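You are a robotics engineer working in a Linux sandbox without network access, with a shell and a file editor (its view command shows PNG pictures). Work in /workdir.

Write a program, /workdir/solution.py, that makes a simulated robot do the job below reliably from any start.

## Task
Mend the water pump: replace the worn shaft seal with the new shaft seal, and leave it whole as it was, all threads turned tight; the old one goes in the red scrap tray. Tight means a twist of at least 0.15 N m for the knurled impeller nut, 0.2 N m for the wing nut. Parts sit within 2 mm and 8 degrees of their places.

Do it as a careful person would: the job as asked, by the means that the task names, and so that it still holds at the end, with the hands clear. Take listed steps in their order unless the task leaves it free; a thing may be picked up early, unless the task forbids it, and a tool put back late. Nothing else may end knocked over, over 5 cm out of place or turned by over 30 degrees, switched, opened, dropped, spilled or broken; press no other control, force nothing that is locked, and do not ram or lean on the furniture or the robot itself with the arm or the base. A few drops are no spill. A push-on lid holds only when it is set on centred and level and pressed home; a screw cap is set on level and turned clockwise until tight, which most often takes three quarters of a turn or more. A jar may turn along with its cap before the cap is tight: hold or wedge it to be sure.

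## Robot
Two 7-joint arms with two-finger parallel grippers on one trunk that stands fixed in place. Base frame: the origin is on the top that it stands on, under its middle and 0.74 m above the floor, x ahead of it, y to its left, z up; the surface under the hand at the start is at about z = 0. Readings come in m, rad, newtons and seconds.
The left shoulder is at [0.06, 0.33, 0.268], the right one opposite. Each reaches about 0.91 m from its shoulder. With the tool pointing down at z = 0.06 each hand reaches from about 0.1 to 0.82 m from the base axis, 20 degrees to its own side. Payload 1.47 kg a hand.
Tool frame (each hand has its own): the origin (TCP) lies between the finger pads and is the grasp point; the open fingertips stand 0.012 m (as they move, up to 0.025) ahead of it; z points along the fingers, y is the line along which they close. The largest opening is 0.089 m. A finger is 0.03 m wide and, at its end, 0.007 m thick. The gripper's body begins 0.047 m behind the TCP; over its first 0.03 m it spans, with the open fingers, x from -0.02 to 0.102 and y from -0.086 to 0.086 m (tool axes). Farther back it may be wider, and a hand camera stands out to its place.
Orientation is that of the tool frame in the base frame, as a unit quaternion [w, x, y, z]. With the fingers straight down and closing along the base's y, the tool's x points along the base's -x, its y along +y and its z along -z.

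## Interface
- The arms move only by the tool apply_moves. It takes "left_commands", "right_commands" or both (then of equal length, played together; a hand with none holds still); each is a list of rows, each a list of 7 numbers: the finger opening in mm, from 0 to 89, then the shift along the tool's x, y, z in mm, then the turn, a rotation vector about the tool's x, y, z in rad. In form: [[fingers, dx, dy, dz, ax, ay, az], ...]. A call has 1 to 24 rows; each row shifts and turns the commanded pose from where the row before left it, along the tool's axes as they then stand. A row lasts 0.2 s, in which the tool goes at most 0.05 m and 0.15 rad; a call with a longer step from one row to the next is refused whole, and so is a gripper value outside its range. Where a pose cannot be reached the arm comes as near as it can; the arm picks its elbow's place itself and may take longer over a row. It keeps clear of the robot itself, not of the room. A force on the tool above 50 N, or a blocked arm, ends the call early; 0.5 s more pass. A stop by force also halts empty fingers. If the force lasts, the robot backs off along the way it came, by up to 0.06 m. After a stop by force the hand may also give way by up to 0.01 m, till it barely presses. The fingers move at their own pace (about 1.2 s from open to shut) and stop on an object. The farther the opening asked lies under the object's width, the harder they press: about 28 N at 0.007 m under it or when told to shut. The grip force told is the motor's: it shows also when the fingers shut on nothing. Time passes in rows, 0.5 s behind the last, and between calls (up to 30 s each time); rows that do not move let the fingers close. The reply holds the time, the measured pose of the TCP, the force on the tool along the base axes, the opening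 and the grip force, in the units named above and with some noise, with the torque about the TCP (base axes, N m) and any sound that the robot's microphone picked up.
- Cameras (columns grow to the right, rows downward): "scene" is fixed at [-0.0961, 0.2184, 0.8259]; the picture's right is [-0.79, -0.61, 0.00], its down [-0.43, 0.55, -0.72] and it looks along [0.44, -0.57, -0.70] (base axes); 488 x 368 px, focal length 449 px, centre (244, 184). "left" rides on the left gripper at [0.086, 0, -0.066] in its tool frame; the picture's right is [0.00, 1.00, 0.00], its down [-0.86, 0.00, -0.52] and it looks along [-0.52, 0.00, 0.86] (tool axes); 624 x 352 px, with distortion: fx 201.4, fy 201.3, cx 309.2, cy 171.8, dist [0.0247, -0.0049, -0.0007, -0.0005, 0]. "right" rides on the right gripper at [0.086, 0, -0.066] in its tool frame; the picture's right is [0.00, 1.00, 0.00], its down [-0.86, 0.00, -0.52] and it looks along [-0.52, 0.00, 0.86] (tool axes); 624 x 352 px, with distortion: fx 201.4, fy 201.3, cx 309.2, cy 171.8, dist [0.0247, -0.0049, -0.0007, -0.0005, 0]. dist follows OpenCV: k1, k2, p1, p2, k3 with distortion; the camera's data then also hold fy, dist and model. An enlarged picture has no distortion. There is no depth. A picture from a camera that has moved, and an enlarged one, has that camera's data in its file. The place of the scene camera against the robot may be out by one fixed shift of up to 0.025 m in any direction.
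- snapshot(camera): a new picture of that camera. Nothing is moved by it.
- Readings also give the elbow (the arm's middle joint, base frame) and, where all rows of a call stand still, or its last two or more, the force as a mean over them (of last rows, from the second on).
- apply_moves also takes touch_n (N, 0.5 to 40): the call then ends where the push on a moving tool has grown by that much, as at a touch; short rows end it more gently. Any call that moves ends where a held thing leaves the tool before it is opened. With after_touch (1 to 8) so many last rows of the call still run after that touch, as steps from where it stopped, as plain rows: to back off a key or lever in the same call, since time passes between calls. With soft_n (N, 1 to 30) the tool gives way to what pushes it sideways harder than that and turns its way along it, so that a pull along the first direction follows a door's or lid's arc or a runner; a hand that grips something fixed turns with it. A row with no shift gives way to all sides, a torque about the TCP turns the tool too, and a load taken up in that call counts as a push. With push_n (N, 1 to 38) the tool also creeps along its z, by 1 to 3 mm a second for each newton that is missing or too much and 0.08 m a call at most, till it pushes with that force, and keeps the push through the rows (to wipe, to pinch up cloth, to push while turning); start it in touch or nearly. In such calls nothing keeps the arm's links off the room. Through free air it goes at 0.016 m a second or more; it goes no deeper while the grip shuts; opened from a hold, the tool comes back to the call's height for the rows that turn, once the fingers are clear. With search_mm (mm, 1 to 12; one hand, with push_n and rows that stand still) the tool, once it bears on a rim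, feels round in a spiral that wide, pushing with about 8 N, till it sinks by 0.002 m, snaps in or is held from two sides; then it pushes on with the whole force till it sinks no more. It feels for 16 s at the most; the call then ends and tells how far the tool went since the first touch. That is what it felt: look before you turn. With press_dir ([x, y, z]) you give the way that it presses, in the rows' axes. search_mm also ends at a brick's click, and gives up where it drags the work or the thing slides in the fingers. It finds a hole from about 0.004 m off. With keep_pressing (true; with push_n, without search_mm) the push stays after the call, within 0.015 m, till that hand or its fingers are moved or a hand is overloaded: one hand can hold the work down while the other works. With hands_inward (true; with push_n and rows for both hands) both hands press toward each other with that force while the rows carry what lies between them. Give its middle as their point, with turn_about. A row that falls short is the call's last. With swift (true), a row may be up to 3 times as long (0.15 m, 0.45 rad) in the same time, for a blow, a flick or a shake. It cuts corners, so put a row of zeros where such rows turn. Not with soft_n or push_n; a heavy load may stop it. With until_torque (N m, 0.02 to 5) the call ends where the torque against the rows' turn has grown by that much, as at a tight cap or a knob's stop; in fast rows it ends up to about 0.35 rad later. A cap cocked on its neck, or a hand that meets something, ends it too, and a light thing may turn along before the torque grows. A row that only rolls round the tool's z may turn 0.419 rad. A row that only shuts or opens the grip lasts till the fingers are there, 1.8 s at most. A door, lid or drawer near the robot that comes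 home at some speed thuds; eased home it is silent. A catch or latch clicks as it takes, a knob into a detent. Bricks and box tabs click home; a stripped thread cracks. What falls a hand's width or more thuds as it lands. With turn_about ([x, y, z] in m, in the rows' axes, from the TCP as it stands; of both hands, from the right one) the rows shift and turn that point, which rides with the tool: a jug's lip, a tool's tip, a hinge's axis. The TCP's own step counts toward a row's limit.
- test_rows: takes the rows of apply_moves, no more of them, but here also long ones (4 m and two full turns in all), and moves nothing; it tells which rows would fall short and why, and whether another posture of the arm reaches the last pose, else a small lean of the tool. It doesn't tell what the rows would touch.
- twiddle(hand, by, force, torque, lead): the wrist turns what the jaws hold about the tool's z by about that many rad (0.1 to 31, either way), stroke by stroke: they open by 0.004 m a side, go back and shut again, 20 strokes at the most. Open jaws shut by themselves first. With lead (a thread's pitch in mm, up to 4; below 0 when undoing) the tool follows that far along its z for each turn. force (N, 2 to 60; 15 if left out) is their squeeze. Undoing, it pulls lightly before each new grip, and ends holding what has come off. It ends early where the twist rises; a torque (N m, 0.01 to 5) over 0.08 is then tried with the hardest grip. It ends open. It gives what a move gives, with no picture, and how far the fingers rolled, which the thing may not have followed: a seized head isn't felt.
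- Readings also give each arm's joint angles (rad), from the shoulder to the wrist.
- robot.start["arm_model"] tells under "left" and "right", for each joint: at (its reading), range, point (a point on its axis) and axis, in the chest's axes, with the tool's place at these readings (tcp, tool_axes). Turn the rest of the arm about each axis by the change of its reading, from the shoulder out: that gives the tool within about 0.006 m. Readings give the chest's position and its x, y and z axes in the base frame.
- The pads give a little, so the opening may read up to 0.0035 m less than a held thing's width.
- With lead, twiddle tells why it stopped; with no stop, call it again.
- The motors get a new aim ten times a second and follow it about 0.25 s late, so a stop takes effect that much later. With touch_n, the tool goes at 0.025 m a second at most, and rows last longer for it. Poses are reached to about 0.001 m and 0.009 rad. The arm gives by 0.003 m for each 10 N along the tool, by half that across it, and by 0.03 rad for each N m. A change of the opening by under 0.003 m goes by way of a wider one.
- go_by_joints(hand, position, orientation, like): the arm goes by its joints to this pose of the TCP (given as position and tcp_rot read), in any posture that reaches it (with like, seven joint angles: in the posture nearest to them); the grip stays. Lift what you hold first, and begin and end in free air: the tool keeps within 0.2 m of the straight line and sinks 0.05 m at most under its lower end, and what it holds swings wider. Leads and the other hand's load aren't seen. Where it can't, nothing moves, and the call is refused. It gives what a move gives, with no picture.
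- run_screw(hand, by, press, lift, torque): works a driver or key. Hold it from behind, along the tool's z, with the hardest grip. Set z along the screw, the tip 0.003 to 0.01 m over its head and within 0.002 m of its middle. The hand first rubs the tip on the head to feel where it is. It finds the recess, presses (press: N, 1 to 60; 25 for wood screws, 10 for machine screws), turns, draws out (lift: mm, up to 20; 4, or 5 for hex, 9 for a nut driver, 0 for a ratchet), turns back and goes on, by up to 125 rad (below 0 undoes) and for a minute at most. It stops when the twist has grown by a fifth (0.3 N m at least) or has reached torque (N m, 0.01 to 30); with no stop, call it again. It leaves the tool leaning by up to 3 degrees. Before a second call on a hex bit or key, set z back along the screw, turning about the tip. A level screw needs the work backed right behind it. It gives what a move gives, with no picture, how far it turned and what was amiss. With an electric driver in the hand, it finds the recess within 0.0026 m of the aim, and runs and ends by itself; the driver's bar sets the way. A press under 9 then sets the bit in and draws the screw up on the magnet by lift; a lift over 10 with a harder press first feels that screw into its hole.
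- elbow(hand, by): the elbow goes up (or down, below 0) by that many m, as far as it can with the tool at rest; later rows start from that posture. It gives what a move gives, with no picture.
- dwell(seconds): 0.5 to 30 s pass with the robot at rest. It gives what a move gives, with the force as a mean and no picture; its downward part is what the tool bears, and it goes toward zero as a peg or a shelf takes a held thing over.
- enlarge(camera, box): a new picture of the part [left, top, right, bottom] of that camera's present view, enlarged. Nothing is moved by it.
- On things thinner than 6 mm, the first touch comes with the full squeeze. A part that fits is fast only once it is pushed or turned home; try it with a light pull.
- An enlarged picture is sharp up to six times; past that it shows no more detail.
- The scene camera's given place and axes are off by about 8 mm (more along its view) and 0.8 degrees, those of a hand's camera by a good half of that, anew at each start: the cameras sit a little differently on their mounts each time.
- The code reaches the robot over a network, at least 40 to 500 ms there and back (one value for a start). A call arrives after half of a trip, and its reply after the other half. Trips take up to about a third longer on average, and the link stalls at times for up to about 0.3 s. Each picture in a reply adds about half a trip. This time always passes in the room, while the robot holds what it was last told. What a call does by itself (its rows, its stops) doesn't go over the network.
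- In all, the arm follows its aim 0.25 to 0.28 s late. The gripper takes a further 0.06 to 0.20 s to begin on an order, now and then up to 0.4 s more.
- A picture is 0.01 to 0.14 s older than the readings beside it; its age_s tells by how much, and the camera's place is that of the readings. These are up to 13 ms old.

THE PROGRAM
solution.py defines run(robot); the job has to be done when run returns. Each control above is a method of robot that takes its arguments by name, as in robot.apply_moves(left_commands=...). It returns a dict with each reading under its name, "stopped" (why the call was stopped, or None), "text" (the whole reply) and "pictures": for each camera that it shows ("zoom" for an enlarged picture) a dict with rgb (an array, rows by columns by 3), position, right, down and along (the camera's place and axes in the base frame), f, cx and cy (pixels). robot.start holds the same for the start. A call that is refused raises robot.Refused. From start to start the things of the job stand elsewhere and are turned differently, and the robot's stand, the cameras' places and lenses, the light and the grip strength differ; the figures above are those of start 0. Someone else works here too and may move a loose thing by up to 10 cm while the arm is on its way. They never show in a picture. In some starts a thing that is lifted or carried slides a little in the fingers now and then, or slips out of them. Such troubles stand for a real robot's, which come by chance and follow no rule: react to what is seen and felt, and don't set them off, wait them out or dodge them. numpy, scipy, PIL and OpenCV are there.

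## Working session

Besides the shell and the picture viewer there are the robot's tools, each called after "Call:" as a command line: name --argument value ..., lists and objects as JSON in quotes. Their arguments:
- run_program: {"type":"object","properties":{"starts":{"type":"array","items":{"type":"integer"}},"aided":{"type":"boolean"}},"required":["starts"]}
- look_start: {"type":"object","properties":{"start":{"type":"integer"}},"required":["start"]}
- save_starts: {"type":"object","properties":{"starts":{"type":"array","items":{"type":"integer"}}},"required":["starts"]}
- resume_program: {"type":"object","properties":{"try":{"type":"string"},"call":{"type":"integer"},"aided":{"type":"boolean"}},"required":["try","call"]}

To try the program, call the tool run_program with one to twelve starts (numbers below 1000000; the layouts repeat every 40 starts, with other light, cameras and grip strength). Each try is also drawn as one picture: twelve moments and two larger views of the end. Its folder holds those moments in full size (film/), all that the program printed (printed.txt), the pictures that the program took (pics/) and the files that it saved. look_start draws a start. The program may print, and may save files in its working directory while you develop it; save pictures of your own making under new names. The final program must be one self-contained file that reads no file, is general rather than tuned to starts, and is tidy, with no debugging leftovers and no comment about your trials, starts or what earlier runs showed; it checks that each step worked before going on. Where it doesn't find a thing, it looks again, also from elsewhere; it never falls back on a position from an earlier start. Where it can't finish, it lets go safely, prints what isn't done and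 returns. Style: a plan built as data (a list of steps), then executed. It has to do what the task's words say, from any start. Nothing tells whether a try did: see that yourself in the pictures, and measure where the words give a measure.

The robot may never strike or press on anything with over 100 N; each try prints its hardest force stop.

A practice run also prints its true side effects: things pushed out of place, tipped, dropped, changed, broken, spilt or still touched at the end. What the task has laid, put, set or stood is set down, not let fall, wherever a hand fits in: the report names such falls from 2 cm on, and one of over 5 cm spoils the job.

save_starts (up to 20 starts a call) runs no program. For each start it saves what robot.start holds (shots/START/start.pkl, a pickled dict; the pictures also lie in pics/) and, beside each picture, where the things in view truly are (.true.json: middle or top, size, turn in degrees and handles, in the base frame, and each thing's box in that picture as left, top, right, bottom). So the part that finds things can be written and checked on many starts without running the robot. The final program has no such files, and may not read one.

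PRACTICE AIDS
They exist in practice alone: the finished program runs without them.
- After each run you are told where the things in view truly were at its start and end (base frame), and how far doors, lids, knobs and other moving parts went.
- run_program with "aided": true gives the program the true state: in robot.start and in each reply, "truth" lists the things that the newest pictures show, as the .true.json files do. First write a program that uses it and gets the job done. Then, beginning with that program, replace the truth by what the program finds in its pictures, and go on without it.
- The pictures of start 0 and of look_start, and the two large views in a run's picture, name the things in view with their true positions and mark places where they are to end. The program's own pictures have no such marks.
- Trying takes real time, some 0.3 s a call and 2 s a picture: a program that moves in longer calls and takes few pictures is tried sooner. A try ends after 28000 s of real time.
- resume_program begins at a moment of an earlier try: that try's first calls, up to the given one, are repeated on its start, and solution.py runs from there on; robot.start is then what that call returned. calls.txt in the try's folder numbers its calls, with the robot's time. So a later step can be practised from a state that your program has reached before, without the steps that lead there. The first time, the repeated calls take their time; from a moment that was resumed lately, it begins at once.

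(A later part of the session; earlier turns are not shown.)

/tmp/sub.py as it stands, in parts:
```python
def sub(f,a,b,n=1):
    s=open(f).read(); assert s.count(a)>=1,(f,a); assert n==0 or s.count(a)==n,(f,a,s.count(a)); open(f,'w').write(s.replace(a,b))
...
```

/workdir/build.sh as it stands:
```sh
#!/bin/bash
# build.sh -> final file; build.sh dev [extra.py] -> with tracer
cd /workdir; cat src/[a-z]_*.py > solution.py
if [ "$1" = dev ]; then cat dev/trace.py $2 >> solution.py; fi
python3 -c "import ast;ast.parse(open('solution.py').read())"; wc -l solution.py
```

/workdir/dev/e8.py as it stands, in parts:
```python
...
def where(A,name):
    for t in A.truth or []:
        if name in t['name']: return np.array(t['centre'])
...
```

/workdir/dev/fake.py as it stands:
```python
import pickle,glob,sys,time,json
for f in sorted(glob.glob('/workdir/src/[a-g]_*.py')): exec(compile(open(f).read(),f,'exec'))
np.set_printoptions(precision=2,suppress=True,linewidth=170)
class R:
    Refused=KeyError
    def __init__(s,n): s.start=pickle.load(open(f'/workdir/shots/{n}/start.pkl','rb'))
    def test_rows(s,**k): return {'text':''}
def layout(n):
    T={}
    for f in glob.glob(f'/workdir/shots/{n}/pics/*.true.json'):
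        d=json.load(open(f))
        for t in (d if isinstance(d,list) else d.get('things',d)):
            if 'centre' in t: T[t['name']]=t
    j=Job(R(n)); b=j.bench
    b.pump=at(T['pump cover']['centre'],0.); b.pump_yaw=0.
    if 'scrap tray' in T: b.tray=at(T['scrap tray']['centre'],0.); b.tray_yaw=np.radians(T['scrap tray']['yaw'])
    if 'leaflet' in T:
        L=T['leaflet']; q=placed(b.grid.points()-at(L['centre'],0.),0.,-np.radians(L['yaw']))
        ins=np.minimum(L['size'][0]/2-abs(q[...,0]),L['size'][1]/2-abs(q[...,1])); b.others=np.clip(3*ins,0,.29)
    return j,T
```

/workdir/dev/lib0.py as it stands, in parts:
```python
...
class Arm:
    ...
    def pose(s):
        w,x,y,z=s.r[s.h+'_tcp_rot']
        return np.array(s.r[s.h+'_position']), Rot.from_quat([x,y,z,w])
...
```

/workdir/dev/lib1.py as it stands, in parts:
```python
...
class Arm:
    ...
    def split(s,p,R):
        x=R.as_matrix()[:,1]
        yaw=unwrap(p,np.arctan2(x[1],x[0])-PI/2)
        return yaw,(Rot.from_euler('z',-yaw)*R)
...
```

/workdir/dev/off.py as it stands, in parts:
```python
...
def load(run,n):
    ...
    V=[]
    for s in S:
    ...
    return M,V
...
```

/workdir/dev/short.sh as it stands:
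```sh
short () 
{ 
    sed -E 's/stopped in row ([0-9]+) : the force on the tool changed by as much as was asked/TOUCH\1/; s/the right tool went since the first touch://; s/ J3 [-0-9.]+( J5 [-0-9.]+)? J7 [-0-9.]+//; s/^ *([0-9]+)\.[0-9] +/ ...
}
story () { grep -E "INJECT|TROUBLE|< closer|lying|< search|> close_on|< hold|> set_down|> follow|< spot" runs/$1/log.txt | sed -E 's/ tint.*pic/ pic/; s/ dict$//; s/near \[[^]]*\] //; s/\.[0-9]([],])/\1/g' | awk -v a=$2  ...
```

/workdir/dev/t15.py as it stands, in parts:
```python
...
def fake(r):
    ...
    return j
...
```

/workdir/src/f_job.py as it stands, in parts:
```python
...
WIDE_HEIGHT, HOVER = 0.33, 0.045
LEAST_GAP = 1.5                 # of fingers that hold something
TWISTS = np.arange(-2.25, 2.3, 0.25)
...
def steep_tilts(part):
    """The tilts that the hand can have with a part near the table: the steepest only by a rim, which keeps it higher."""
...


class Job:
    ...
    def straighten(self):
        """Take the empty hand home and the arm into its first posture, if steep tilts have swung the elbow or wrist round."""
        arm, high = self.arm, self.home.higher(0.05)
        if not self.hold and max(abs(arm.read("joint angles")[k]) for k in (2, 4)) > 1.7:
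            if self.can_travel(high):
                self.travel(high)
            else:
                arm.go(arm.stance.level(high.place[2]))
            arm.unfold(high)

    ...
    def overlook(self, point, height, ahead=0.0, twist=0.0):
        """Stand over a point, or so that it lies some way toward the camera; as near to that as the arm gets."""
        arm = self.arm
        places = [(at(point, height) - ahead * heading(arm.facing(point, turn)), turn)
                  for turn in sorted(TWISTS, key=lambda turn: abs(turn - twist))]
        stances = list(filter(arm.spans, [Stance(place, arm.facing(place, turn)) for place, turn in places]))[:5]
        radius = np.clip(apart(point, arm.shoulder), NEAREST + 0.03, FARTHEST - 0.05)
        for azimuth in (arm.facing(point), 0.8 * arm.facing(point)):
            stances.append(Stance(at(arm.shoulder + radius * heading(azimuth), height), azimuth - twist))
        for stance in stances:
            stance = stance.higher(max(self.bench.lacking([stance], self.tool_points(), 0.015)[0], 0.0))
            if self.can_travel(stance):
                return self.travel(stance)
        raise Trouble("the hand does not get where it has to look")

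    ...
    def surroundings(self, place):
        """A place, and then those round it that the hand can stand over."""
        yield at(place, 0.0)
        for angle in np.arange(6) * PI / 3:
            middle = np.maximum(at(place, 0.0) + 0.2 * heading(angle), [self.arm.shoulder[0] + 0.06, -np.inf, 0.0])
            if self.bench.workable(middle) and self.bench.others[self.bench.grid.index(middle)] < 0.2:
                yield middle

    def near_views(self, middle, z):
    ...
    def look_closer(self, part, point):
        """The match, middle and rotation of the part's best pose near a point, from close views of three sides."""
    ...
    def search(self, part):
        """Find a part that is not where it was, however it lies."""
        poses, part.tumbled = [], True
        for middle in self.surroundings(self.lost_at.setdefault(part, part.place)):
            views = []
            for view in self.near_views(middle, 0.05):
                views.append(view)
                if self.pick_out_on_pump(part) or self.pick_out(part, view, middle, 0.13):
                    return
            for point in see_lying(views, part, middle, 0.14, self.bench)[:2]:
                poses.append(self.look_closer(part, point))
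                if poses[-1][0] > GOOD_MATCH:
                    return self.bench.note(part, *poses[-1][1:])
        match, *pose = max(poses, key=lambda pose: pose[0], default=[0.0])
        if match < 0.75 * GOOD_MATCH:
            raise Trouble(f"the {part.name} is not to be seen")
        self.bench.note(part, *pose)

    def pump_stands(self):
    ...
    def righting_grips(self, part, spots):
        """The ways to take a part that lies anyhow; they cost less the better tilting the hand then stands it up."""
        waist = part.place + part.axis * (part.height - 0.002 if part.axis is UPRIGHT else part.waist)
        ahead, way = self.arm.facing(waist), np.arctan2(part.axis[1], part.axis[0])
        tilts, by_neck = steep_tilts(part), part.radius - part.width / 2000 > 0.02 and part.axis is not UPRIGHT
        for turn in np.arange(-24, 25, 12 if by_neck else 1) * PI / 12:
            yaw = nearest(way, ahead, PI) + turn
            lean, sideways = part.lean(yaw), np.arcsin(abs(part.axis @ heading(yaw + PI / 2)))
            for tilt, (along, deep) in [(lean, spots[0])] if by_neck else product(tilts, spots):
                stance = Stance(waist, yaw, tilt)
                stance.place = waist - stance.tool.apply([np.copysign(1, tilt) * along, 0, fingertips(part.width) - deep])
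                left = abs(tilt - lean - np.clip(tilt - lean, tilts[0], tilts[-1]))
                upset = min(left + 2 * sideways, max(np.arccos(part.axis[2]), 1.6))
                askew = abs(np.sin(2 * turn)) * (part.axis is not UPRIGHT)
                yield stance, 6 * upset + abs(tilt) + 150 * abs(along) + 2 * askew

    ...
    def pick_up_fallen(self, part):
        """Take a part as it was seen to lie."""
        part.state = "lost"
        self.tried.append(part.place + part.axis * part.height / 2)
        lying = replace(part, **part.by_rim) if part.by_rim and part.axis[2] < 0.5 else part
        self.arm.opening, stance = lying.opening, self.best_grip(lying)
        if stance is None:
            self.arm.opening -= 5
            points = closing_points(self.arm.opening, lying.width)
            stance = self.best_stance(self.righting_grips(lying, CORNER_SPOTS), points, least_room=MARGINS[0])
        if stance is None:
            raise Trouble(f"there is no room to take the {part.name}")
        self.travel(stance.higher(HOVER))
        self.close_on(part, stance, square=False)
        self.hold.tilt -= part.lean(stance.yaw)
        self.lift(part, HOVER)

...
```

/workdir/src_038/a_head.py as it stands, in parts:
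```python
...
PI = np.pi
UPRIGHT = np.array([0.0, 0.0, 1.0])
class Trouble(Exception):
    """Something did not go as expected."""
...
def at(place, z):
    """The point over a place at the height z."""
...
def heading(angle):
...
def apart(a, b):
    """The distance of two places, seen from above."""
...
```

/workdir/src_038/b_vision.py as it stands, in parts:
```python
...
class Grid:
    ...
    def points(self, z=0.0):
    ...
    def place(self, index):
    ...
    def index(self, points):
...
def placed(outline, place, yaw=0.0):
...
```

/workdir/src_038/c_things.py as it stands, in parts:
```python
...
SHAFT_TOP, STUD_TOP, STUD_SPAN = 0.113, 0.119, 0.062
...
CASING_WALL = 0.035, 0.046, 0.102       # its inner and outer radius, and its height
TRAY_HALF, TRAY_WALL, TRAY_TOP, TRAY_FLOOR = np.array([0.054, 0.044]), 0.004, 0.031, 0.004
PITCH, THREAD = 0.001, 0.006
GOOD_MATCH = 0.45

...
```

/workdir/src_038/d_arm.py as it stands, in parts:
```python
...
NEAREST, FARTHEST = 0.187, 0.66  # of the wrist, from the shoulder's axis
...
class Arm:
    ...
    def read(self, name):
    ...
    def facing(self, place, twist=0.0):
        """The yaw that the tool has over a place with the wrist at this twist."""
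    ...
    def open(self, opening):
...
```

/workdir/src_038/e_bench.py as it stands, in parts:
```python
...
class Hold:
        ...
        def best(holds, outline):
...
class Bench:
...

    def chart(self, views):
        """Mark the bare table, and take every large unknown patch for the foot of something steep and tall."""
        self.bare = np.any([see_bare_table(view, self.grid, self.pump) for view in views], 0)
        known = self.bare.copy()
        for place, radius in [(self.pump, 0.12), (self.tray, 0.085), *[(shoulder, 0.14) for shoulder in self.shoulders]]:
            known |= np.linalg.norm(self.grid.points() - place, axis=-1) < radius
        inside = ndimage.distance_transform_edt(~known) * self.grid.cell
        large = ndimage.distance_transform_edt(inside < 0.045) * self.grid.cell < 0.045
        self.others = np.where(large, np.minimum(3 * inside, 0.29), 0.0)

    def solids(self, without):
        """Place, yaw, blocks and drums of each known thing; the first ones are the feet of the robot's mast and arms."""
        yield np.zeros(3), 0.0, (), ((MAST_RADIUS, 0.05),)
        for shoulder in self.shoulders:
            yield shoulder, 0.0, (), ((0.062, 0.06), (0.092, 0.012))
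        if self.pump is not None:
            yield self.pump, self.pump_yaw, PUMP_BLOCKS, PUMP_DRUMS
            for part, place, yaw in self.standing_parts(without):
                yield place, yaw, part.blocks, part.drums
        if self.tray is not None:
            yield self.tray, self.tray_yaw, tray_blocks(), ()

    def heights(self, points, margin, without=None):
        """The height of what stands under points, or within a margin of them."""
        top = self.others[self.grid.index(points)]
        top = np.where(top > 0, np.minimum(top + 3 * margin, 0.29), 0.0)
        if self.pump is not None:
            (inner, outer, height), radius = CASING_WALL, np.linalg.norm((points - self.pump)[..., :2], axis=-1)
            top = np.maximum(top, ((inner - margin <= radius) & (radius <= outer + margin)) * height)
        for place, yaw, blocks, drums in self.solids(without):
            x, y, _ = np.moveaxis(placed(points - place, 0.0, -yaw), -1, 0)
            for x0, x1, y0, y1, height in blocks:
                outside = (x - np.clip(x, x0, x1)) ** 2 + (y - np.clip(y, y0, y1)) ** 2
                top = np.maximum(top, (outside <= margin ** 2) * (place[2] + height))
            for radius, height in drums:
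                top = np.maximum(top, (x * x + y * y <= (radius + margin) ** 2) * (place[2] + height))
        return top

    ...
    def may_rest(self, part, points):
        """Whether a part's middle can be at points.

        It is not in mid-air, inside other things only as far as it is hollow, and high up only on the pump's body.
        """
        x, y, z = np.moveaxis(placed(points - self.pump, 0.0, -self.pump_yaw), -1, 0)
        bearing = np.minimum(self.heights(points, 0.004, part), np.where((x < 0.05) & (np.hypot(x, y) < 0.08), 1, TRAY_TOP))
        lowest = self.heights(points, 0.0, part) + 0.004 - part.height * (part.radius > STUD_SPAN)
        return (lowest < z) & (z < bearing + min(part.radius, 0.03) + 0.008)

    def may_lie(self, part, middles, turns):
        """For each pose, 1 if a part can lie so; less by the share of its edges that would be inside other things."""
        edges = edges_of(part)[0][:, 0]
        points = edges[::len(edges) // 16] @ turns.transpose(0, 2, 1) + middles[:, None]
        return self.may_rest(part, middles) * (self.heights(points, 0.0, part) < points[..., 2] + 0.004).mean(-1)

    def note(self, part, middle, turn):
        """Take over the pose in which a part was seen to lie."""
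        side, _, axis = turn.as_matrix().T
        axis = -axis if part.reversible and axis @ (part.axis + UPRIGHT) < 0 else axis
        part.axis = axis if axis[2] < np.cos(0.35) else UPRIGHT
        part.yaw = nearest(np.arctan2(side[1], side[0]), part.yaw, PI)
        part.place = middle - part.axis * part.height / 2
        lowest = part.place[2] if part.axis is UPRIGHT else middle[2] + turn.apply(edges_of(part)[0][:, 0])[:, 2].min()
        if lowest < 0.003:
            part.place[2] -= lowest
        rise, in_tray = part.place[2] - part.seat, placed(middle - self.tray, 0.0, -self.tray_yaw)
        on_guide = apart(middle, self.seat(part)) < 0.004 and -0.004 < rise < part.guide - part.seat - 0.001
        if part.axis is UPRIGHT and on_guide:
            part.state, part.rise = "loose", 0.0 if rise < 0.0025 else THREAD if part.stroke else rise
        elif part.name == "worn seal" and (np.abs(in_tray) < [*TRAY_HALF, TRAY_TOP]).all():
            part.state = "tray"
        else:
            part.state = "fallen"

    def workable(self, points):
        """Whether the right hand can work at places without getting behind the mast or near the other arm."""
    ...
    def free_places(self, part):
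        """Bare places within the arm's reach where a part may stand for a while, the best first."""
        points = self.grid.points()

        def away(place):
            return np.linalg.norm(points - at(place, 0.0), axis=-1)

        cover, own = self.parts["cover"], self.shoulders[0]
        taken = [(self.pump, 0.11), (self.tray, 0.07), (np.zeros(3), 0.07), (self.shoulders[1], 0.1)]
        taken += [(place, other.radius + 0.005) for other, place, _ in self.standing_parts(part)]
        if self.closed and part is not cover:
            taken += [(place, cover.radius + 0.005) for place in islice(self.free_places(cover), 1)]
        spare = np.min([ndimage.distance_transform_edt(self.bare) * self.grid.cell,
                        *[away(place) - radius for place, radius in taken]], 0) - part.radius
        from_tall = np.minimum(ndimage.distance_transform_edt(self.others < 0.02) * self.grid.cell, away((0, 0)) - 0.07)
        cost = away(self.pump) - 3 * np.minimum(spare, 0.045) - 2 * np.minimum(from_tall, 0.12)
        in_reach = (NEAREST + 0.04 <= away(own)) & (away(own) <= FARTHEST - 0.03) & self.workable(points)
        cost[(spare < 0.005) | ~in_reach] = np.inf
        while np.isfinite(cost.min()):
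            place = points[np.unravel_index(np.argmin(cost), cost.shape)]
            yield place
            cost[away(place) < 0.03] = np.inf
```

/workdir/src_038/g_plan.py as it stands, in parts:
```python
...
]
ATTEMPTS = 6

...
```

View /workdir/runs/039_start483/film.png

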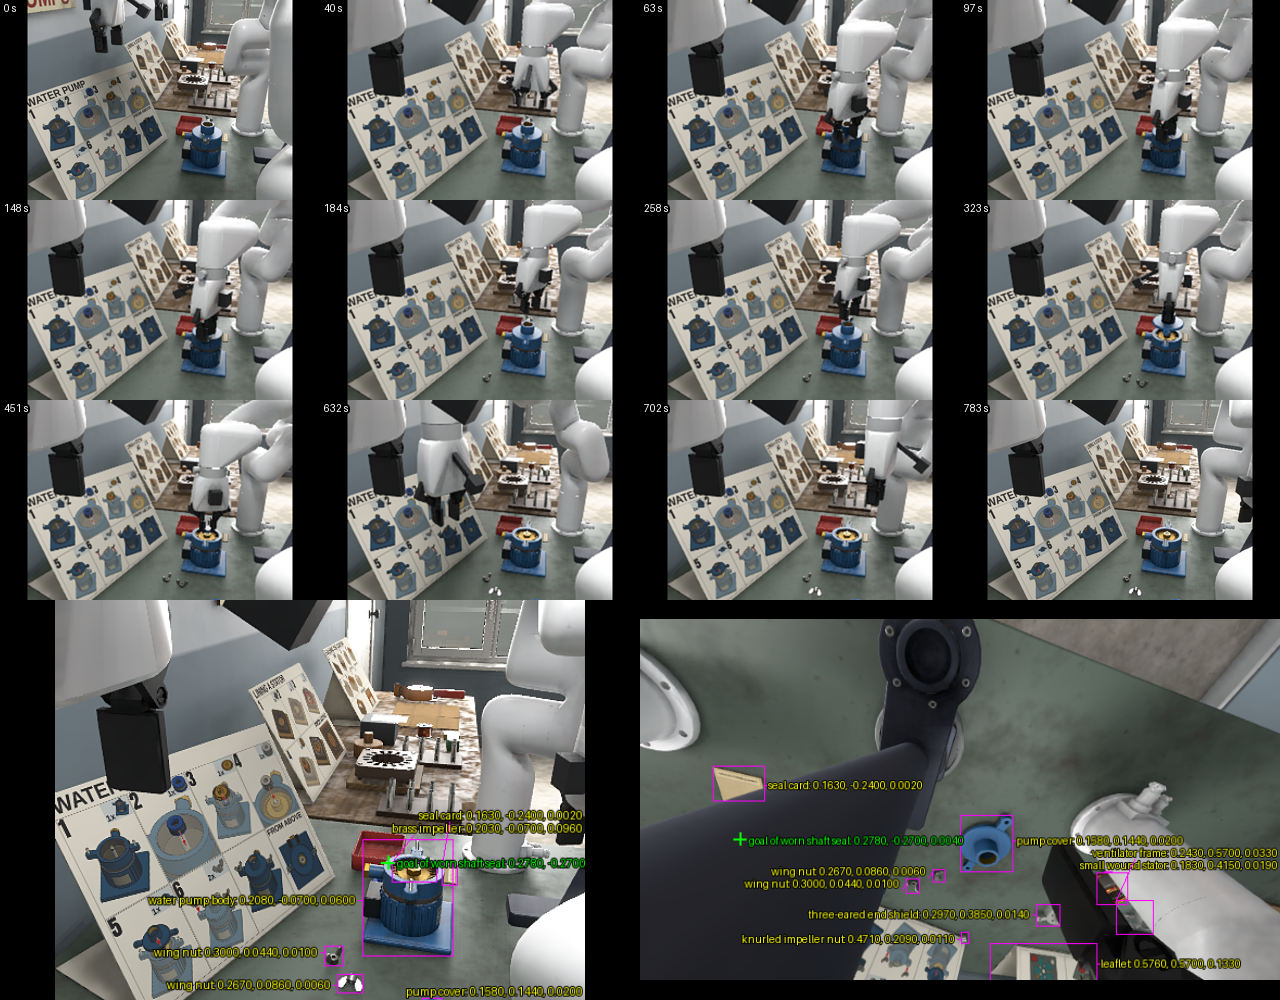

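```bash
cd /workdir && head -3 runs/038_start483/calls.txt | cut -c1-200; wc -l runs/038_start483/calls.txt; ls runs/038_start483/pics | head -4; python3 - <<'E'
import json,glob,numpy as np
for f in sorted(glob.glob('runs/038_start483/pics/*.json'))[14:175]:
    d=json.load(open(f))
    if f.endswith('true.json'): continue
    print(f.split('/')[-1][:3],np.round(np.array(d['position'])*1000).astype(int).tolist(),round(d['f']),end=' | ')
E
```

```text
1 3.9 s apply_moves
2 7.2 s go_by_joints
3 8.3 s apply_moves
568 runs/038_start483/calls.txt
000_left.json
000_left.png
000_right.json
000_right.png
043 [249, 84, 394] 201 | 046 [408, 154, 395] 201 | 049 [282, -45, 242] 916 | 112 [335, 96, 336] 376 | 113 [335, 96, 336] 1215 | 114 [335, 96, 336] 1214 | 115 [335, 96, 336] 1205 | 117 [273, -184, 243] 940 | 175 [343, 135, 336] 376 | 176 [343, 135, 336] 1198 | 180 [371, 52, 336] 378 | 181 [371, 52, 336] 1215 | 184 [258, 121, 336] 376 | 185 [258, 121, 336] 1200 | 189 [321, 101, 246] 1155 | 192 [354, -13, 246] 1160 | 195 [207, 77, 246] 1155 | 209 [344, 136, 335] 376 | 212 [371, 54, 336] 374 | 215 [258, 122, 336] 374 | 219 [317, 112, 242] 1155 | 222 [352, 0, 243] 1142 | 225 [202, 86, 245] 1160 | 228 [315, 113, 244] 1155 | 232 [351, 0, 243] 1155 | 235 [200, 86, 243] 1155 | 238 [418, 266, 336] 340 | 239 [417, 266, 336] 1231 | 240 [417, 266, 336] 1231 | 241 [417, 266, 336] 1229 | 245 [451, 153, 336] 386 | 246 [451, 153, 336] 1195 | 247 [451, 153, 336] 1217 | 248 [451, 153, 336] 1197 | 249 [451, 153, 336] 1195 | 252 [303, 242, 336] 386 | 256 [128, 146, 335] 374 | 259 [186, 80, 336] 378 | 262 [56, 98, 336] 376 | 266 [1, 126, 278] 1155 | 275 [222, 14, 278] 1210 | 279 [-74, 36, 279] 1155 | 282 [245, -37, 337] 376 | 283 [245, -37, 337] 1210 | 285 [245, -37, 337] 1197 | 288 [271, -119, 337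] 376 | 289 [271, -119, 337] 1214 | 290 [271, -119, 337] 1202 | 293 [161, -49, 338] 378 | 294 [161, -49, 338] 1198 | 295 [161, -49, 338] 1198 | 299 [245, 3, 374] 1160 | 302 [282, -110, 373] 1155 | 305 [130, -26, 374] 1160 | 308 [316, 109, 246] 1155 | 311 [349, -4, 248] 1155 | 315 [201, 84, 247] 1142 | 327 [345, 137, 334] 374 | 330 [370, 52, 336] 376 | 333 [257, 120, 336] 376 | 337 [317, 111, 242] 1142 | 340 [350, -2, 243] 1160 | 343 [201, 86, 242] 1155 | 346 [317, 112, 248] 1155 | 349 [351, -1, 248] 1160 | 352 [202, 85, 248] 1160 | 356 [417, 263, 335] 339 | 357 [417, 263, 335] 1231 | 358 [417, 263, 335] 1231 | 359 [417, 263, 335] 1229 | 362 [450, 152, 336] 386 | 363 [450, 152, 336] 1195 | 364 [450, 152, 336] 1197 | 365 [450, 152, 336] 1215 | 366 [450, 152, 336] 1197 | 369 [302, 241, 336] 386 | 373 [130, 145, 335] 376 | 376 [186, 79, 336] 374 | 379 [55, 98, 335] 376 | 382 [4, 125, 275] 1142 | 392 [224, 11, 276] 1198 | 396 [-72, 37, 276] 1155 | 399 [245, -37, 337] 378 | 400 [245, -37, 337] 1197 | 401 [245, -37, 337] 1210 | 404 [271, -120, 337] 376 | 405 [271, -120, 337] 1202 | 406 [271, -120, 337] 1214 | 409 [160, -49, 336] 376 | 410 [160, -49, 336] 1198 | 411 [160, -49, 336] 1197 | 415 [243, 3, 373] 1155 | 418 [279, -109, 374] 1142 | 421 [129, -26, 374] 1160 | 424 [315, 112, 246] 1160 | 427 [349, -1, 245] 1155 | 430 [201, 86, 246] 1160 | 433 [464, -56, 338] 380 | 437 [454, -143, 338] 378 | 442 [380, -35, 380] 428 | 447 [428, -135, 309] 1203 | 452 [395, -250, 243] 1161 | 458 [316, -98, 243] 1160 | 464 [347, 136, 336] 378 | 467 [371, 53, 335] 374 | 470 [258, 122, 336] 374 | 473 [316, 112, 243] 1160 | 477 [351, 0, 243] 1142 | 480 [201, 87, 243] 1155 | 483 [317, 114, 247] 1142 | 486 [352, 1, 247] 1155 | 489 [202, 86, 248] 1142 | 492 [418, 268, 336] 342 | 493 [418, 268, 337] 1231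 | 494 [418, 268, 337] 1231 | 495 [418, 268, 336] 1229 | 498 [451, 154, 335] 384 | 499 [451, 154, 335] 1195 | 500 [451, 154, 335] 1217 | 501 [451, 154, 335] 1197 | 502 [451, 154, 335] 1195 | 505 [303, 242, 336] 388 | 509 [130, 146, 335] 374 | 512 [186, 81, 336] 374 | 515 [57, 99, 336] 376 | 518 [3, 127, 279] 1155 | 521 [100, 58, 279] 1160 | 530 [55, 52, 280] 852 | 534 [246, -36, 336] 376 | 535 [246, -36, 336] 1197 | 536 [246, -36, 336] 1197 | 539 [272, -118, 335] 376 | 540 [272, -118, 335] 1213 | 541 [272, -118, 335] 1202 | 544 [161, -48, 335] 374 | 545 [161, -48, 335] 1198 | 546 [161, -48, 335] 1213 | 549 [248, 10, 372] 1142 | 552 [285, -101, 372] 1155 | 555 [133, -18, 372] 1160 | 558 [315, 114, 244] 1155 | 562 [350, -1, 245] 1142 | 565 [201, 86, 246] 1160 | 568 [465, -55, 335] 376 | 571 [456, -142, 335] 374 | 576 [382, -33, 387] 433 | 591 [345, 137, 336] 376 | 594 [371, 53, 335] 374 | 597 [259, 124, 336] 376 | 600 [320, 128, 245] 1155 | 603 [355, 16, 245] 1155 | 606 [205, 101, 246] 1142 | 609 [319, 127, 243] 1155 | 612 [354, 15, 244] 1155 | 616 [204, 100, 244] 1160 | 
```

```bash
cd /workdir && python3 - <<'E'
import cv2,glob,numpy as np
ims=[]
for k in (189,192,195,219,222,225,600,603,606):
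    f=glob.glob('runs/038_start483/pics/%03d_*.png'%k)[0]; im=cv2.imread(f); im=cv2.resize(im,(468,264)); cv2.putText(im,str(k),(5,18),0,.6,(0,255,255),2); ims.append(im)
cv2.imwrite('pics/m483.png',np.vstack([np.hstack(ims[i:i+3]) for i in (0,3,6)]))
E
cat runs/038_start483/pics/219_*.json | head -c 600; sed -n 1,75p src/b_vision.py
```

```text
{"position": [0.3168, 0.1119, 0.2423], "right": [0.8675, -0.4975, -0.0004], "down": [-0.4248, -0.7412, 0.5198], "along": [-0.2588, -0.4507, -0.8543], "f": 1155.3, "cx": 315.6, "cy": 399.8, "age_s": 0.036}

# ---------------------------------------------------------------- pictures

CAMERA_AXES = ("right", "down", "along")


class Mount:
    """Where the hand camera sits on the tool: the given place and a correction that is measured."""
    spread = np.array([0.005] * 3 + [0.007] * 3)

    def __init__(self, picture, tcp, tool):
        self.place = tool.inv().apply(np.array(picture["position"]) - tcp)
        self.axes = tool.inv() * camera_axes(picture)
        self.error = np.zeros(6)

    def axes_at(self, tool):
        return dict(zip(CAMERA_AXES, (tool * self.axes).as_matrix().T))


def camera_axes(picture):
    return Rotation.from_matrix(np.column_stack([picture[name] for name in CAMERA_AXES]))


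class View:
    """A picture of the hand camera, with the tool's place at that moment."""

    def __init__(self, picture, tcp, mount):
        self.rgb = np.asarray(picture["rgb"], np.float32)
        self.smooth = cv2.GaussianBlur(self.rgb, (0, 0), 0.8)
        self.focal = np.array([picture["f"], picture.get("fy", picture["f"])])
        self.centre = np.array([picture["cx"], picture["cy"]]) - 0.5
        self.dist = picture.get("dist")
        self.axes = camera_axes(picture)
        self.tcp, self.tool, self.mount = tcp, self.axes * mount.axes.inv(), mount

    def camera(self):
        error = self.mount.error
        return self.tcp + self.tool.apply(self.mount.place + error[:3]), self.axes * Rotation.from_rotvec(error[3:])

    def project(self, points):
        place, axes = self.camera()
        q = (points - place) @ axes.as_matrix()
        depth = np.maximum(q[..., 2], 1e-3)
        x, y = q[..., 0] / depth, q[..., 1] / depth
        if self.dist is not None:
            k1, k2, p1, p2, k3 = self.dist
            r = np.minimum(x * x + y * y, 3.5)
            x, y = x * k + 2 * p1 * x * y + p2 * (r + 2 * x * x), y * k + p1 * (r + 2 * y * y) + 2 * p2 * x * y
        return np.stack([x, y], -1) * self.focal + self.centre

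    def scale(self, point):
        """Pixels per metre at a point."""
        place, axes = self.camera()
        return self.focal[0] / max(axes.inv().apply(point - place)[2], 0.02)

    def shows(self, pixels, border=2):
        height, width = self.rgb.shape[:2]
        u, v = pixels[..., 0], pixels[..., 1]
        return (u > border) & (v > border) & (u < width - 1 - border) & (v < height - 1 - border)

    def sample(self, pixels, image=None):
        grid = np.clip(pixels, -9, 9999).astype(np.float32).reshape(len(pixels), -1, 2)
        found = cv2.remap(self.smooth if image is None else image, grid, None, cv2.INTER_LINEAR,
                          borderMode=cv2.BORDER_REPLICATE)
        return found.reshape(*pixels.shape[:-1], -1)

    def flatten(self, grid, z):
        """The picture as seen from above on the plane z, and which of its cells the picture covers."""
        pixels = self.project(grid.points(z))
        blur = 0.5 * grid.cell * self.scale(at(grid.middle, z))
        return self.sample(pixels, cv2.GaussianBlur(self.rgb, (0, 0), max(blur, 0.5))), self.shows(pixels)
```

View /workdir/pics/m483.png

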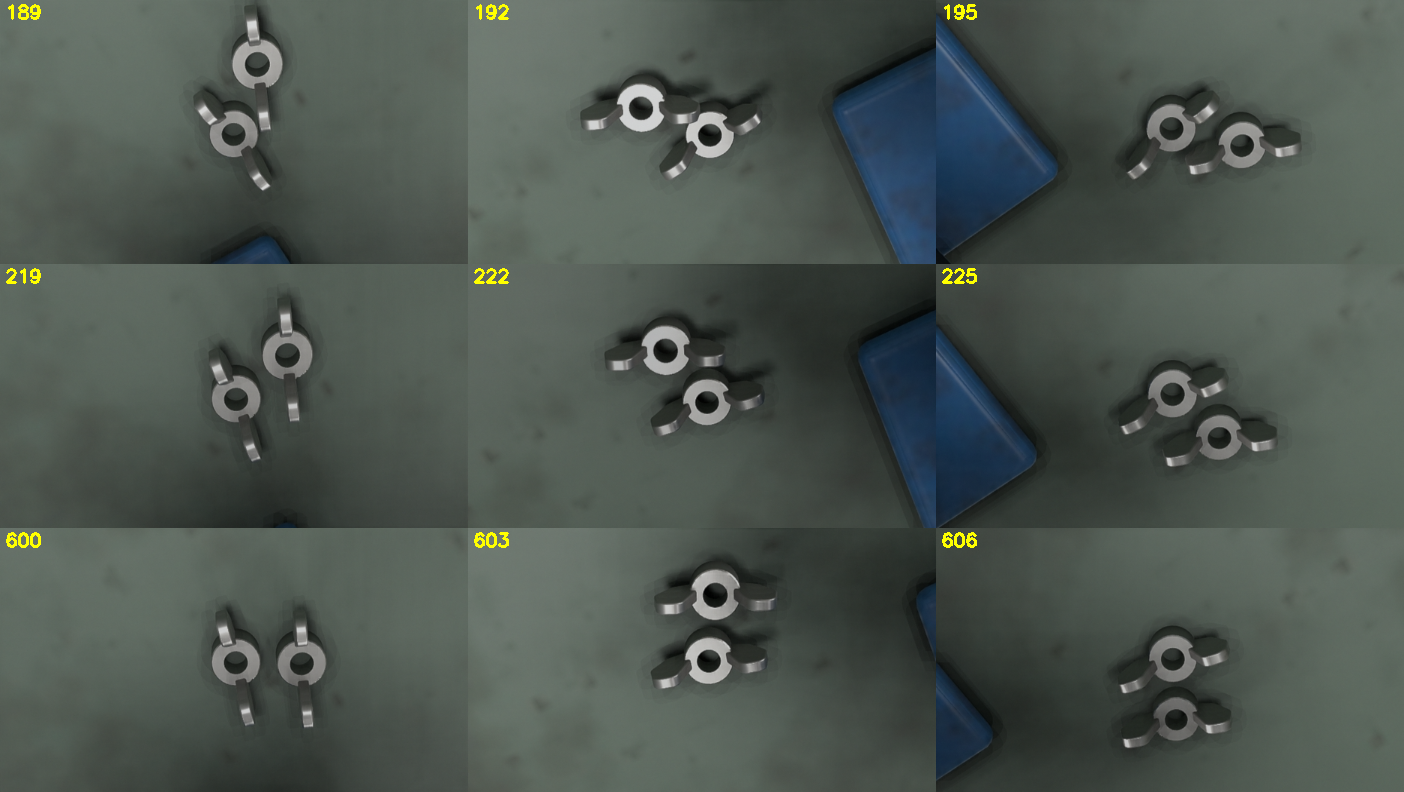

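```bash
cd /workdir && cat dev/t45.py | head -30; cat dev/sub.py; ls runs/039_start483/job*; cat dev/t42.py | head -40; tail -25 dev/drops3.py
```

```text
exec(open('/workdir/dev/t42.py').read().split("if __name__")[0])
import re
def bench_of(run):
    b=Bench([np.array([.06,-.33,0]),np.array([.06,.33,0])])
    for l in open(f'/workdir/runs/{run}/log.txt'):
        m=re.search(r'< measure True (\[.*?\]) (\S+)',l)
        if m: b.pump=np.array(eval(m[1]))/1e3; b.pump_yaw=np.radians(float(m[2]))
        m=re.search(r'< tray (\[.*?\]) (\S+)',l)
        if m: b.tray=np.array(eval(m[1]))/1e3; b.tray_yaw=np.radians(float(m[2]))
    for p in b.parts.values(): p.state='lost'
    return b
def overlay(v,p,mid,turn):
    e,f=edges_of(p); m=turn.as_matrix(); vis=((f@(m.T@(v.camera()[0]-mid)))>0).any(-1)
    return draw(v,(e@m.T+mid)[vis])
if __name__=='__main__':
  ims=[]
  for run,k,c in (('033_start48',123,(308,110,33)),('033_start101',90,(256,-111,114))):
    b=bench_of(run); p=b.parts['impeller']; V=[getv(run,j) for j in range(k-2,k+1)]
    m,mid,turn=fit_pose(V,p,np.array(c)/1e3,b); print(run,round(m,2),mid*1e3,np.degrees(np.arccos(turn.as_matrix()[2,2])),[pose_match(v,p,mid[None],turn.as_matrix()[None],.0005).round(2) for v in V])
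    ims+=[overlay(v,p,mid,turn)[:,100:524] for v in V]
  sheet(ims,3)
def sub(f,a,b,n=1):
    s=open(f).read(); assert s.count(a)>=1,(f,a); assert n==0 or s.count(a)==n,(f,a,s.count(a)); open(f,'w').write(s.replace(a,b))
A='src/a_head.py'; V='src/b_vision.py'; J='src/f_job.py'; C='src/c_things.py'; B='src/e_bench.py'; D='src/d_arm.py'; G='src/g_plan.py'
runs/039_start483/job211.pkl
exec(open('/workdir/dev/off.py').read())
CASES=pickle.load(open('/workdir/dev/cases.pkl','rb'))
def getv(run,k):
    d=pickle.load(open(f'/workdir/runs/{run}/v{k:03d}.pkl','rb')); M=Mount.__new__(Mount); M.place=d['place']; M.axes=Rotation.from_quat(d['axes']); M.error=d['error']; return View(d['pic'],d['tcp'],M)
def setup(c):
    b=Bench([np.array([.06,-.33,0]),np.array([.06,.33,0])]); b.pump,b.pump_yaw,b.tray,b.tray_yaw=c['pump'],c['pyaw'],c['tray'],c['tyaw']
    for p in b.parts.values():
        if p.name==c['name'] or (not c['closed'] and p.name not in ('impeller','knurled nut') ) or (not c['closed'] and c['name']!='cover' and (c['name']!='knurled nut')): p.state='lost'
    return b,b.parts[c['name']],[getv(c['run'],k) for k in c['ks']]
def test(c):
    b,p,V=setup(c); t=time.time(); got=[]
    global fit_pose
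    fp=fit_pose
    def rec(*a): r=fp(*a); got.append(r); return r
    fit_pose=rec
    try: see_lying(V,p,at(c['mid'],0.),.14,possible(b,p))
    finally: fit_pose=fp
    got.sort(key=lambda r:-r[0]); good=[k for k,r in enumerate(got) if np.linalg.norm(r[1]-c['c'])<max(.008,p.radius/5)]
    bad=[r[0] for r in got if np.linalg.norm(r[1]-c['c'])>p.radius+.005]
    s='%s %s %s tilt %d: '%(c['run'].replace('_start','/'),c['name'][:11],np.round((c['c']-c['pump'])*1e3).astype(int).tolist(),c['tilt'])
    if good: r=got[good[0]]; s+='rank %d m %.2f err %.1f tilt %.0f'%(good[0],r[0],1e3*np.linalg.norm(r[1]-c['c']),np.degrees(np.arccos(r[2].as_matrix()[2,2])))
    else: s+='MISS (nearest %.0f)'%min([1e3*np.linalg.norm(r[1]-c['c']) for r in got]+[999])
    return s+' false %.2f %.0fs'%(max(bad+[0]),time.time()-t)
def possible(b,p): return b if 'bench' in see_lying.__code__.co_varnames else (lambda x:b.may_rest(p,x))
if __name__=='__main__':
    from multiprocessing import Pool
    sel=[c for c in CASES if (c['name']=='cover')==(sys.argv[1]=='cover')]
    with Pool(2) as P:
        for s in P.imap(test,sel): print(s,flush=True)
    if not robot.start.get('truth'): return _run(robot)
    rng=np.random.default_rng(int(abs(robot.start['right_position'][0]*1e4+robot.start['right_position'][2]*1e6))+SALT)
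    names=list(_NAMES); keys=[(n,ph) for n in names for ph in ('off','on') if (n,ph) not in (('new seal','off'),('worn seal','on'))]
    w=np.array([WEIGHT.get(n,1.0) for n,_ in keys]); todo={keys[k] for k in rng.choice(len(keys),COUNT,replace=False,p=w/w.sum())}
    _say('TODO',todo); phase=['off']; tr=Job.travel; fo=Job.follow
    def travel(self,goal):
        h,arm=self.hold,self.arm
        if h and h.square and h.part.state=='hand' and (h.part.name,phase[0]) in todo:
            corners=[arm.stance,*self.route(goal)]
            way=[s for a,b in zip(corners,corners[1:]) for s in arm.way(a,b,0.025)]
            near=[k for k,s in enumerate(way) if apart(s.place,self.bench.pump)<0.085]
            if near:
                k=int(rng.choice(near)); todo.remove((h.part.name,phase[0]))
                rows=arm.rows(way[:k+1]); more=arm.rows(way[k+1:k+3],(way[k].place,way[k].tool))+arm.still(2)
                if len(rows)>12: arm.send(rows[:-8]); rows=rows[-8:]
                _say('INJECT',h.part.name,phase[0],_f(way[k].place-self.bench.pump))
                arm.send(rows+[[h.part.width+12,*r[1:]] for r in more]); arm.opening=h.part.width+12
                arm.go(arm.stance.higher(.04)); arm.opening=0; arm.send(arm.still()); self.check_hold()
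        return tr(self,goal)
    Job.travel=travel
    def follow(self,name,skills):
        phase[0]='on' if skills is FIT else 'off'; return fo(self,name,skills)
    PLAN[:]=[(w_,follow if f is fo else f,*a) for w_,f,*a in PLAN]
    _run(robot)
SALT,COUNT,WEIGHT=2,2,{'cover':1e-6,'impeller':1.4,'first wing nut':.6,'second wing nut':.6,'new seal':1.5,'worn seal':1.5}
```

```bash
cd /workdir && . dev/short.sh; awk '$1>=425 && $1<=480' runs/039_start654/log.txt | grep -E "close_on|reach|travel|hold|test" | short 200; awk '$1>=440 && $1<=442' runs/039_start654/log.txt | cut -c1-130; python3 - <<'E'
exec(open('dev/fake.py').read())
P=[];T_=[];S=[]
for n in range(40):
    j,T=layout(n); b=j.bench; P.append(b.pump[:2])
    if b.tray is not None: T_.append(b.tray[:2])
    s=[t for k,t in T.items() if 'new' in k]
    if s: S.append([*s[0]['centre'][:2],apart(s[0]['centre'],b.shoulders[0]),n])
for a in (P,T_,S): print(np.min(a,0),np.max(a,0))
print(np.array(sorted(S,key=lambda s:s[2])[:12])*[1e3,1e3,1e3,1])
E
```

```text
431 > travel S([201.7, -191.2, 75.6] y-52 t18)
437 > close_on new seal S([201.4, -190.5, 30.6] y-52 t18)
441 #251 apply 5 touch=6 p [201.4, -190.8, 50.7] y-52 l18.2 F [-0.4, -1.0, 0.8] T 0.03 w34.7 g0 right hand out of reach, approached as far as the arm can: row 1 (row 1: the arm would meet the robot's 
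442 !! TROUBLE a pose is out of reach
445 > travel S([199.2, -200.0, 270.0] y100 t0)
451 > travel S([195.8, -185.8, 72.2] y-67 t0)
459 > close_on new seal S([196.1, -185.4, 27.2] y-67 t0)
461 #266 apply 7 touch=6 p [196.2, -185.2, 60.9] y-67 l0.2 F [-0.9, 0.3, 0.2] T 0.02 w34.6 g0 right hand out of reach, approached as far as the arm can: row 4 (row 4: the arm would meet the robot's bo
462 !! TROUBLE a pose is out of reach
466 > travel S([199.2, -200.0, 270.0] y100 t0)
472 > travel S([178.1, -168.4, 270.0] y-32 t0)
477 > travel S([207.7, -195.0, 270.0] y128 t0)
 440.5       #250 apply 1  p [200.9, -190.5, 50.9] y-52 l18.2 F [0.8, 0.2, 0.2] T 0.0 w34.7 g0 J3 -0.1 J5 0.5 J7 1.1 
 441.2       #251 apply 5 touch=6 p [201.4, -190.8, 50.7] y-52 l18.2 F [-0.4, -1.0, 0.8] T 0.03 w34.7 g0 J3 -0.1 J5 0.5 J7 1.1 rig
 442.0       #252 apply 1  p [201.2, -190.8, 50.6] y-52 l17.8 F [0.4, -0.4, 0.2] T -0.01 w34.7 g0 J3 -0.1 J5 0.5 J7 1.1 
 442.0     !! TROUBLE a pose is out of reach
 442.0  > recover
[ 0.2  -0.32] [ 0.25 -0.07]
[ 0.23 -0.52] [ 0.33 -0.21]
[ 0.1  -0.56  0.11  0.  ] [ 0.34  0.07  0.43 39.  ]
[[ 115.   -236.    108.91   34.  ]
 [ 170.   -315.    111.1    15.  ]
 [ 158.   -249.    127.13   13.  ]
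 [ 189.   -308.    130.98    9.  ]
 [ 194.   -374.    141.01   35.  ]
 [ 199.   -372.    145.3     0.  ]
 [ 214.   -362.    157.27   23.  ]
 [ 153.   -200.    159.95   32.  ]
 [ 197.   -231.    169.11   22.  ]
 [ 106.   -167.    169.38   19.  ]
 [ 231.   -361.    173.75   18.  ]
 [ 164.   -190.    174.4    12.  ]]
```

```bash
cd /workdir && python3 - <<'E'
exec(open('dev/sub.py').read())
# slim model of a standing wing nut
sub(C,'''TRAY_HALF, TRAY_WALL''','''WING_BLOCKS = ((-0.0165, 0.0165, -0.002, 0.002, 0.020), (-0.007, 0.007, -0.007, 0.007, 0.009))
TRAY_HALF, TRAY_WALL''',0) if False else None
s=open(C).read(); a="TRAY_HALF, TRAY_WALL, TRAY_TOP, TRAY_FLOOR = "
s=s.replace(a,"WING_NUT_BLOCKS = ((-0.0165, 0.0165, -0.002, 0.002, 0.020), (-0.007, 0.007, -0.007, 0.007, 0.009))\n"+a); open(C,'w').write(s)
sub(B,'''                yield place, yaw, part.blocks, part.drums
''','''                yaw_known = part.flat and part.state == "table"
                yield (place, yaw, WING_NUT_BLOCKS, ()) if yaw_known else (place, yaw, part.blocks, part.drums)
''')
# heights of the known things apart from the guessed ones
sub(B,'''    def heights(self, points, margin, without=None):
        """The height of what stands under points, or within a margin of them."""
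        top = self.others[self.grid.index(points)]
        top = np.where(top > 0, np.minimum(top + 3 * margin, 0.29), 0.0)
        if self.pump is not None:
            (inner, outer, height), radius = CASING_WALL, np.linalg.norm((points - self.pump)[..., :2], axis=-1)
            top = np.maximum(top, ((inner - margin <= radius) & (radius <= outer + margin)) * height)
''','''    def heights(self, points, margin, without=None):
        """The height of what stands under points, or within a margin of them."""
        guessed = self.others[self.grid.index(points)]
        return np.maximum((guessed > 0) * np.minimum(guessed + 3 * margin, 0.29), self.known_heights(points, margin, without))

    def known_heights(self, points, margin, without):
        top = np.zeros(points.shape[:-1])
        if self.pump is not None:
            (inner, outer, height), radius = CASING_WALL, np.linalg.norm((points - self.pump)[..., :2], axis=-1)
            top = ((inner - margin <= radius) & (radius <= outer + margin)) * height
''')
sub(B,'''        It is not in mid-air, inside other things only as far as it is hollow, and high up only on the pump's body.
        """
        x, y, z = np.moveaxis(placed(points - self.pump, 0.0, -self.pump_yaw), -1, 0)
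        bearing = np.minimum(self.heights(points, 0.004, part), np.where((x < 0.05) & (np.hypot(x, y) < 0.08), 1, TRAY_TOP))
        lowest = self.heights(points, 0.0, part) + 0.004 - part.height * (part.radius > STUD_SPAN)
        return (lowest < z) & (z < bearing + min(part.radius, 0.03) + 0.008)
''','''        It is not in mid-air or on the mast, inside other things only as far as it is hollow, and high up only on the pump.
        """
        x, y, z = np.moveaxis(placed(points - self.pump, 0.0, -self.pump_yaw), -1, 0)
        over_pump, off_mast = (x < 0.05) & (np.hypot(x, y) < 0.08), np.hypot(points[..., 0], points[..., 1]) > 0.06
        bearing = np.minimum(self.known_heights(points, 0.004, part), np.where(over_pump, np.inf, TRAY_TOP))
        lowest = self.known_heights(points, 0.0, part) + 0.004 - part.height * (part.radius > STUD_SPAN)
        return off_mast & (lowest < z) & (z < bearing + min(part.radius, 0.03) + 0.008)
''')
sub(B,'''(self.heights(points, 0.0, part) < points[..., 2] + 0.004).mean(-1)''','''(self.known_heights(points, 0.0, part) < points[..., 2] + 0.004).mean(-1)''')
sub(B,'''        """Take over the pose in which a part was seen to lie."""
''','''        """Take over the pose in which a part was seen to lie; nothing tall stands where it does."""
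        self.others = np.minimum(self.others, 3 * np.maximum(self.away(middle) - part.radius - 0.01, 0.0))
''')
sub(B,'''    def chart(self, views):''','''    def away(self, place):
        """How far each cell of the table's grid is from a place."""
        return np.linalg.norm(self.grid.points() - at(place, 0.0), axis=-1)

    def chart(self, views):''')
sub(B,'''known |= np.linalg.norm(self.grid.points() - place, axis=-1) < radius''','''known |= self.away(place) < radius''')
sub(B,'''        points = self.grid.points()

        def away(place):
            return np.linalg.norm(points - at(place, 0.0), axis=-1)

        cover, own = self.parts["cover"], self.shoulders[0]
''','''        points, away, cover, own = self.grid.points(), self.away, self.parts["cover"], self.shoulders[0]
''')
# looking keeps ahead of the mast; the search has a second ring
sub(J,'''        arm = self.arm
        places = [(at(point, height)''','''        arm, point = self.arm, np.maximum(point, [REARMOST, -np.inf, 0.0])
        places = [(at(point, height)''')
sub(J,'''LEAST_GAP = 1.5 ''','''REARMOST = 0.14                 # of a hand that can turn all round without meeting the mast
LEAST_GAP = 1.5 ''')
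sub(J,'''        """A place, and then those round it that the hand can stand over."""
        yield at(place, 0.0)
        for angle in np.arange(6) * PI / 3:
            middle = np.maximum(at(place, 0.0) + 0.2 * heading(angle), [self.arm.shoulder[0] + 0.06, -np.inf, 0.0])
            if self.bench.workable(middle) and self.bench.others[self.bench.grid.index(middle)] < 0.2:
                yield middle
''','''        """A place, and then those on two rings round it that the hand can stand over."""
        bench, places = self.bench, [at(place, 0.0)]
        for radius, count in ((0.2, 6), (0.37, 12)):
            for angle in np.arange(count) * 2 * PI / count:
                middle = np.maximum(places[0] + radius * heading(angle), [REARMOST - 0.02, -np.inf, 0.0])
                in_reach = bench.workable(middle) and apart(middle, self.arm.shoulder) < FARTHEST + 0.08
                if in_reach and bench.heights(middle, 0.0) < 0.2 and min(apart(middle, other) for other in places) > 0.07:
                    places.append(middle)
        return places
''')
sub(J,'''        poses, part.tumbled = [], True
        for middle in self.surroundings(self.lost_at.setdefault(part, part.place)):
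            views = []
''','''        best, part.tumbled, lost_at = [0.0], True, self.lost_at.setdefault(part, part.place)
        for middle in self.surroundings(lost_at):
            if apart(middle, lost_at) > 0.25 and best[0] > FAIR_MATCH:
                break
            views = []
''')
sub(J,'''                poses.append(self.look_closer(part, point))
                if poses[-1][0] > GOOD_MATCH:
                    return self.bench.note(part, *poses[-1][1:])
        match, *pose = max(poses, key=lambda pose: pose[0], default=[0.0])
        if match < 0.75 * GOOD_MATCH:
            raise Trouble(f"the {part.name} is not to be seen")
        self.bench.note(part, *pose)
''','''                best = max(best, self.look_closer(part, point), key=lambda pose: pose[0])
                if best[0] > GOOD_MATCH:
                    return self.bench.note(part, *best[1:])
        if best[0] < FAIR_MATCH:
            raise Trouble(f"the {part.name} is not to be seen")
        self.bench.note(part, *best[1:])
''')
sub(C,"GOOD_MATCH = 0.45","GOOD_MATCH, FAIR_MATCH = 0.45, 0.34")
sub(J,'''"""Take the empty hand home and the arm into its first posture, if steep tilts have swung the elbow or wrist round."""''','''"""Take the empty hand home and the arm into its first posture, if steep tilts have swung its joints round."""''')
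# narrow fingers for an upright part in a tight place
sub(J,'''        waist = part.place + part.axis * (part.height - 0.002 if part.axis is UPRIGHT else part.waist)
        ahead, way = self.arm.facing(waist), np.arctan2(part.axis[1], part.axis[0])
        tilts, by_neck = steep_tilts(part), part.radius - part.width / 2000 > 0.02 and part.axis is not UPRIGHT
        for turn in np.arange(-24, 25, 12 if by_neck else 1) * PI / 12:
''','''        upright = part.axis is UPRIGHT
        waist = part.place + part.axis * (part.height - 0.002 if upright else part.waist)
        ahead, way = self.arm.facing(waist), part.yaw if upright else np.arctan2(part.axis[1], part.axis[0])
        tilts, by_neck = steep_tilts(part), part.radius - part.width / 2000 > 0.02 and not upright
        for turn in np.arange(-24, 25, 12 if by_neck or (upright and part.flat) else 1) * PI / 12:
''')
sub(J,'''                askew = abs(np.sin(2 * turn)) * (part.axis is not UPRIGHT)
''','''                askew = 0.0 if upright else abs(np.sin(2 * turn))
''')
sub(J,'''            self.arm.opening -= 5
''','''            self.arm.opening = part.width + 5 if part.axis is UPRIGHT else lying.opening - 5
''')
sub(G,"ATTEMPTS = 6","ATTEMPTS = 12")
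E
grep -n "class Grid" -A22 src/b_vision.py; ./build.sh && python3 dev/lint.py
```

```text
76:class Grid:
77-    """Square cells round a place on the table; the first index runs along x."""
78-
79-    def __init__(self, middle, reach, cell):
80-        self.middle, self.cell, self.half = at(middle, 0.0), cell, int(np.ceil(reach / cell))
81-
82-    def points(self, z=0.0):
83-        steps = np.arange(-self.half, self.half + 1) * self.cell
84-        x, y = np.meshgrid(steps, steps, indexing="ij")
85-        return self.middle + np.stack([x, y, np.full_like(x, z)], -1)
86-
87-    def place(self, index):
88-        return self.middle + at(np.array(index) - self.half, 0.0) * self.cell
89-
90-    def index(self, points):
91-        steps = np.round((points[..., :2] - self.middle[:2]) / self.cell).astype(int) + self.half
92-        return tuple(np.moveaxis(np.clip(steps, 0, 2 * self.half), -1, 0))
93-
94-
95-def edge_field(image):
96-    """For each pixel a complex number: its length tells how clear an edge is, its angle twice the normal's."""
97-    image = np.sqrt(image + 8.0)
98-    gx, gy = np.gradient(image, axis=(0, 1))
1828 solution.py
unknown attrs set()
```

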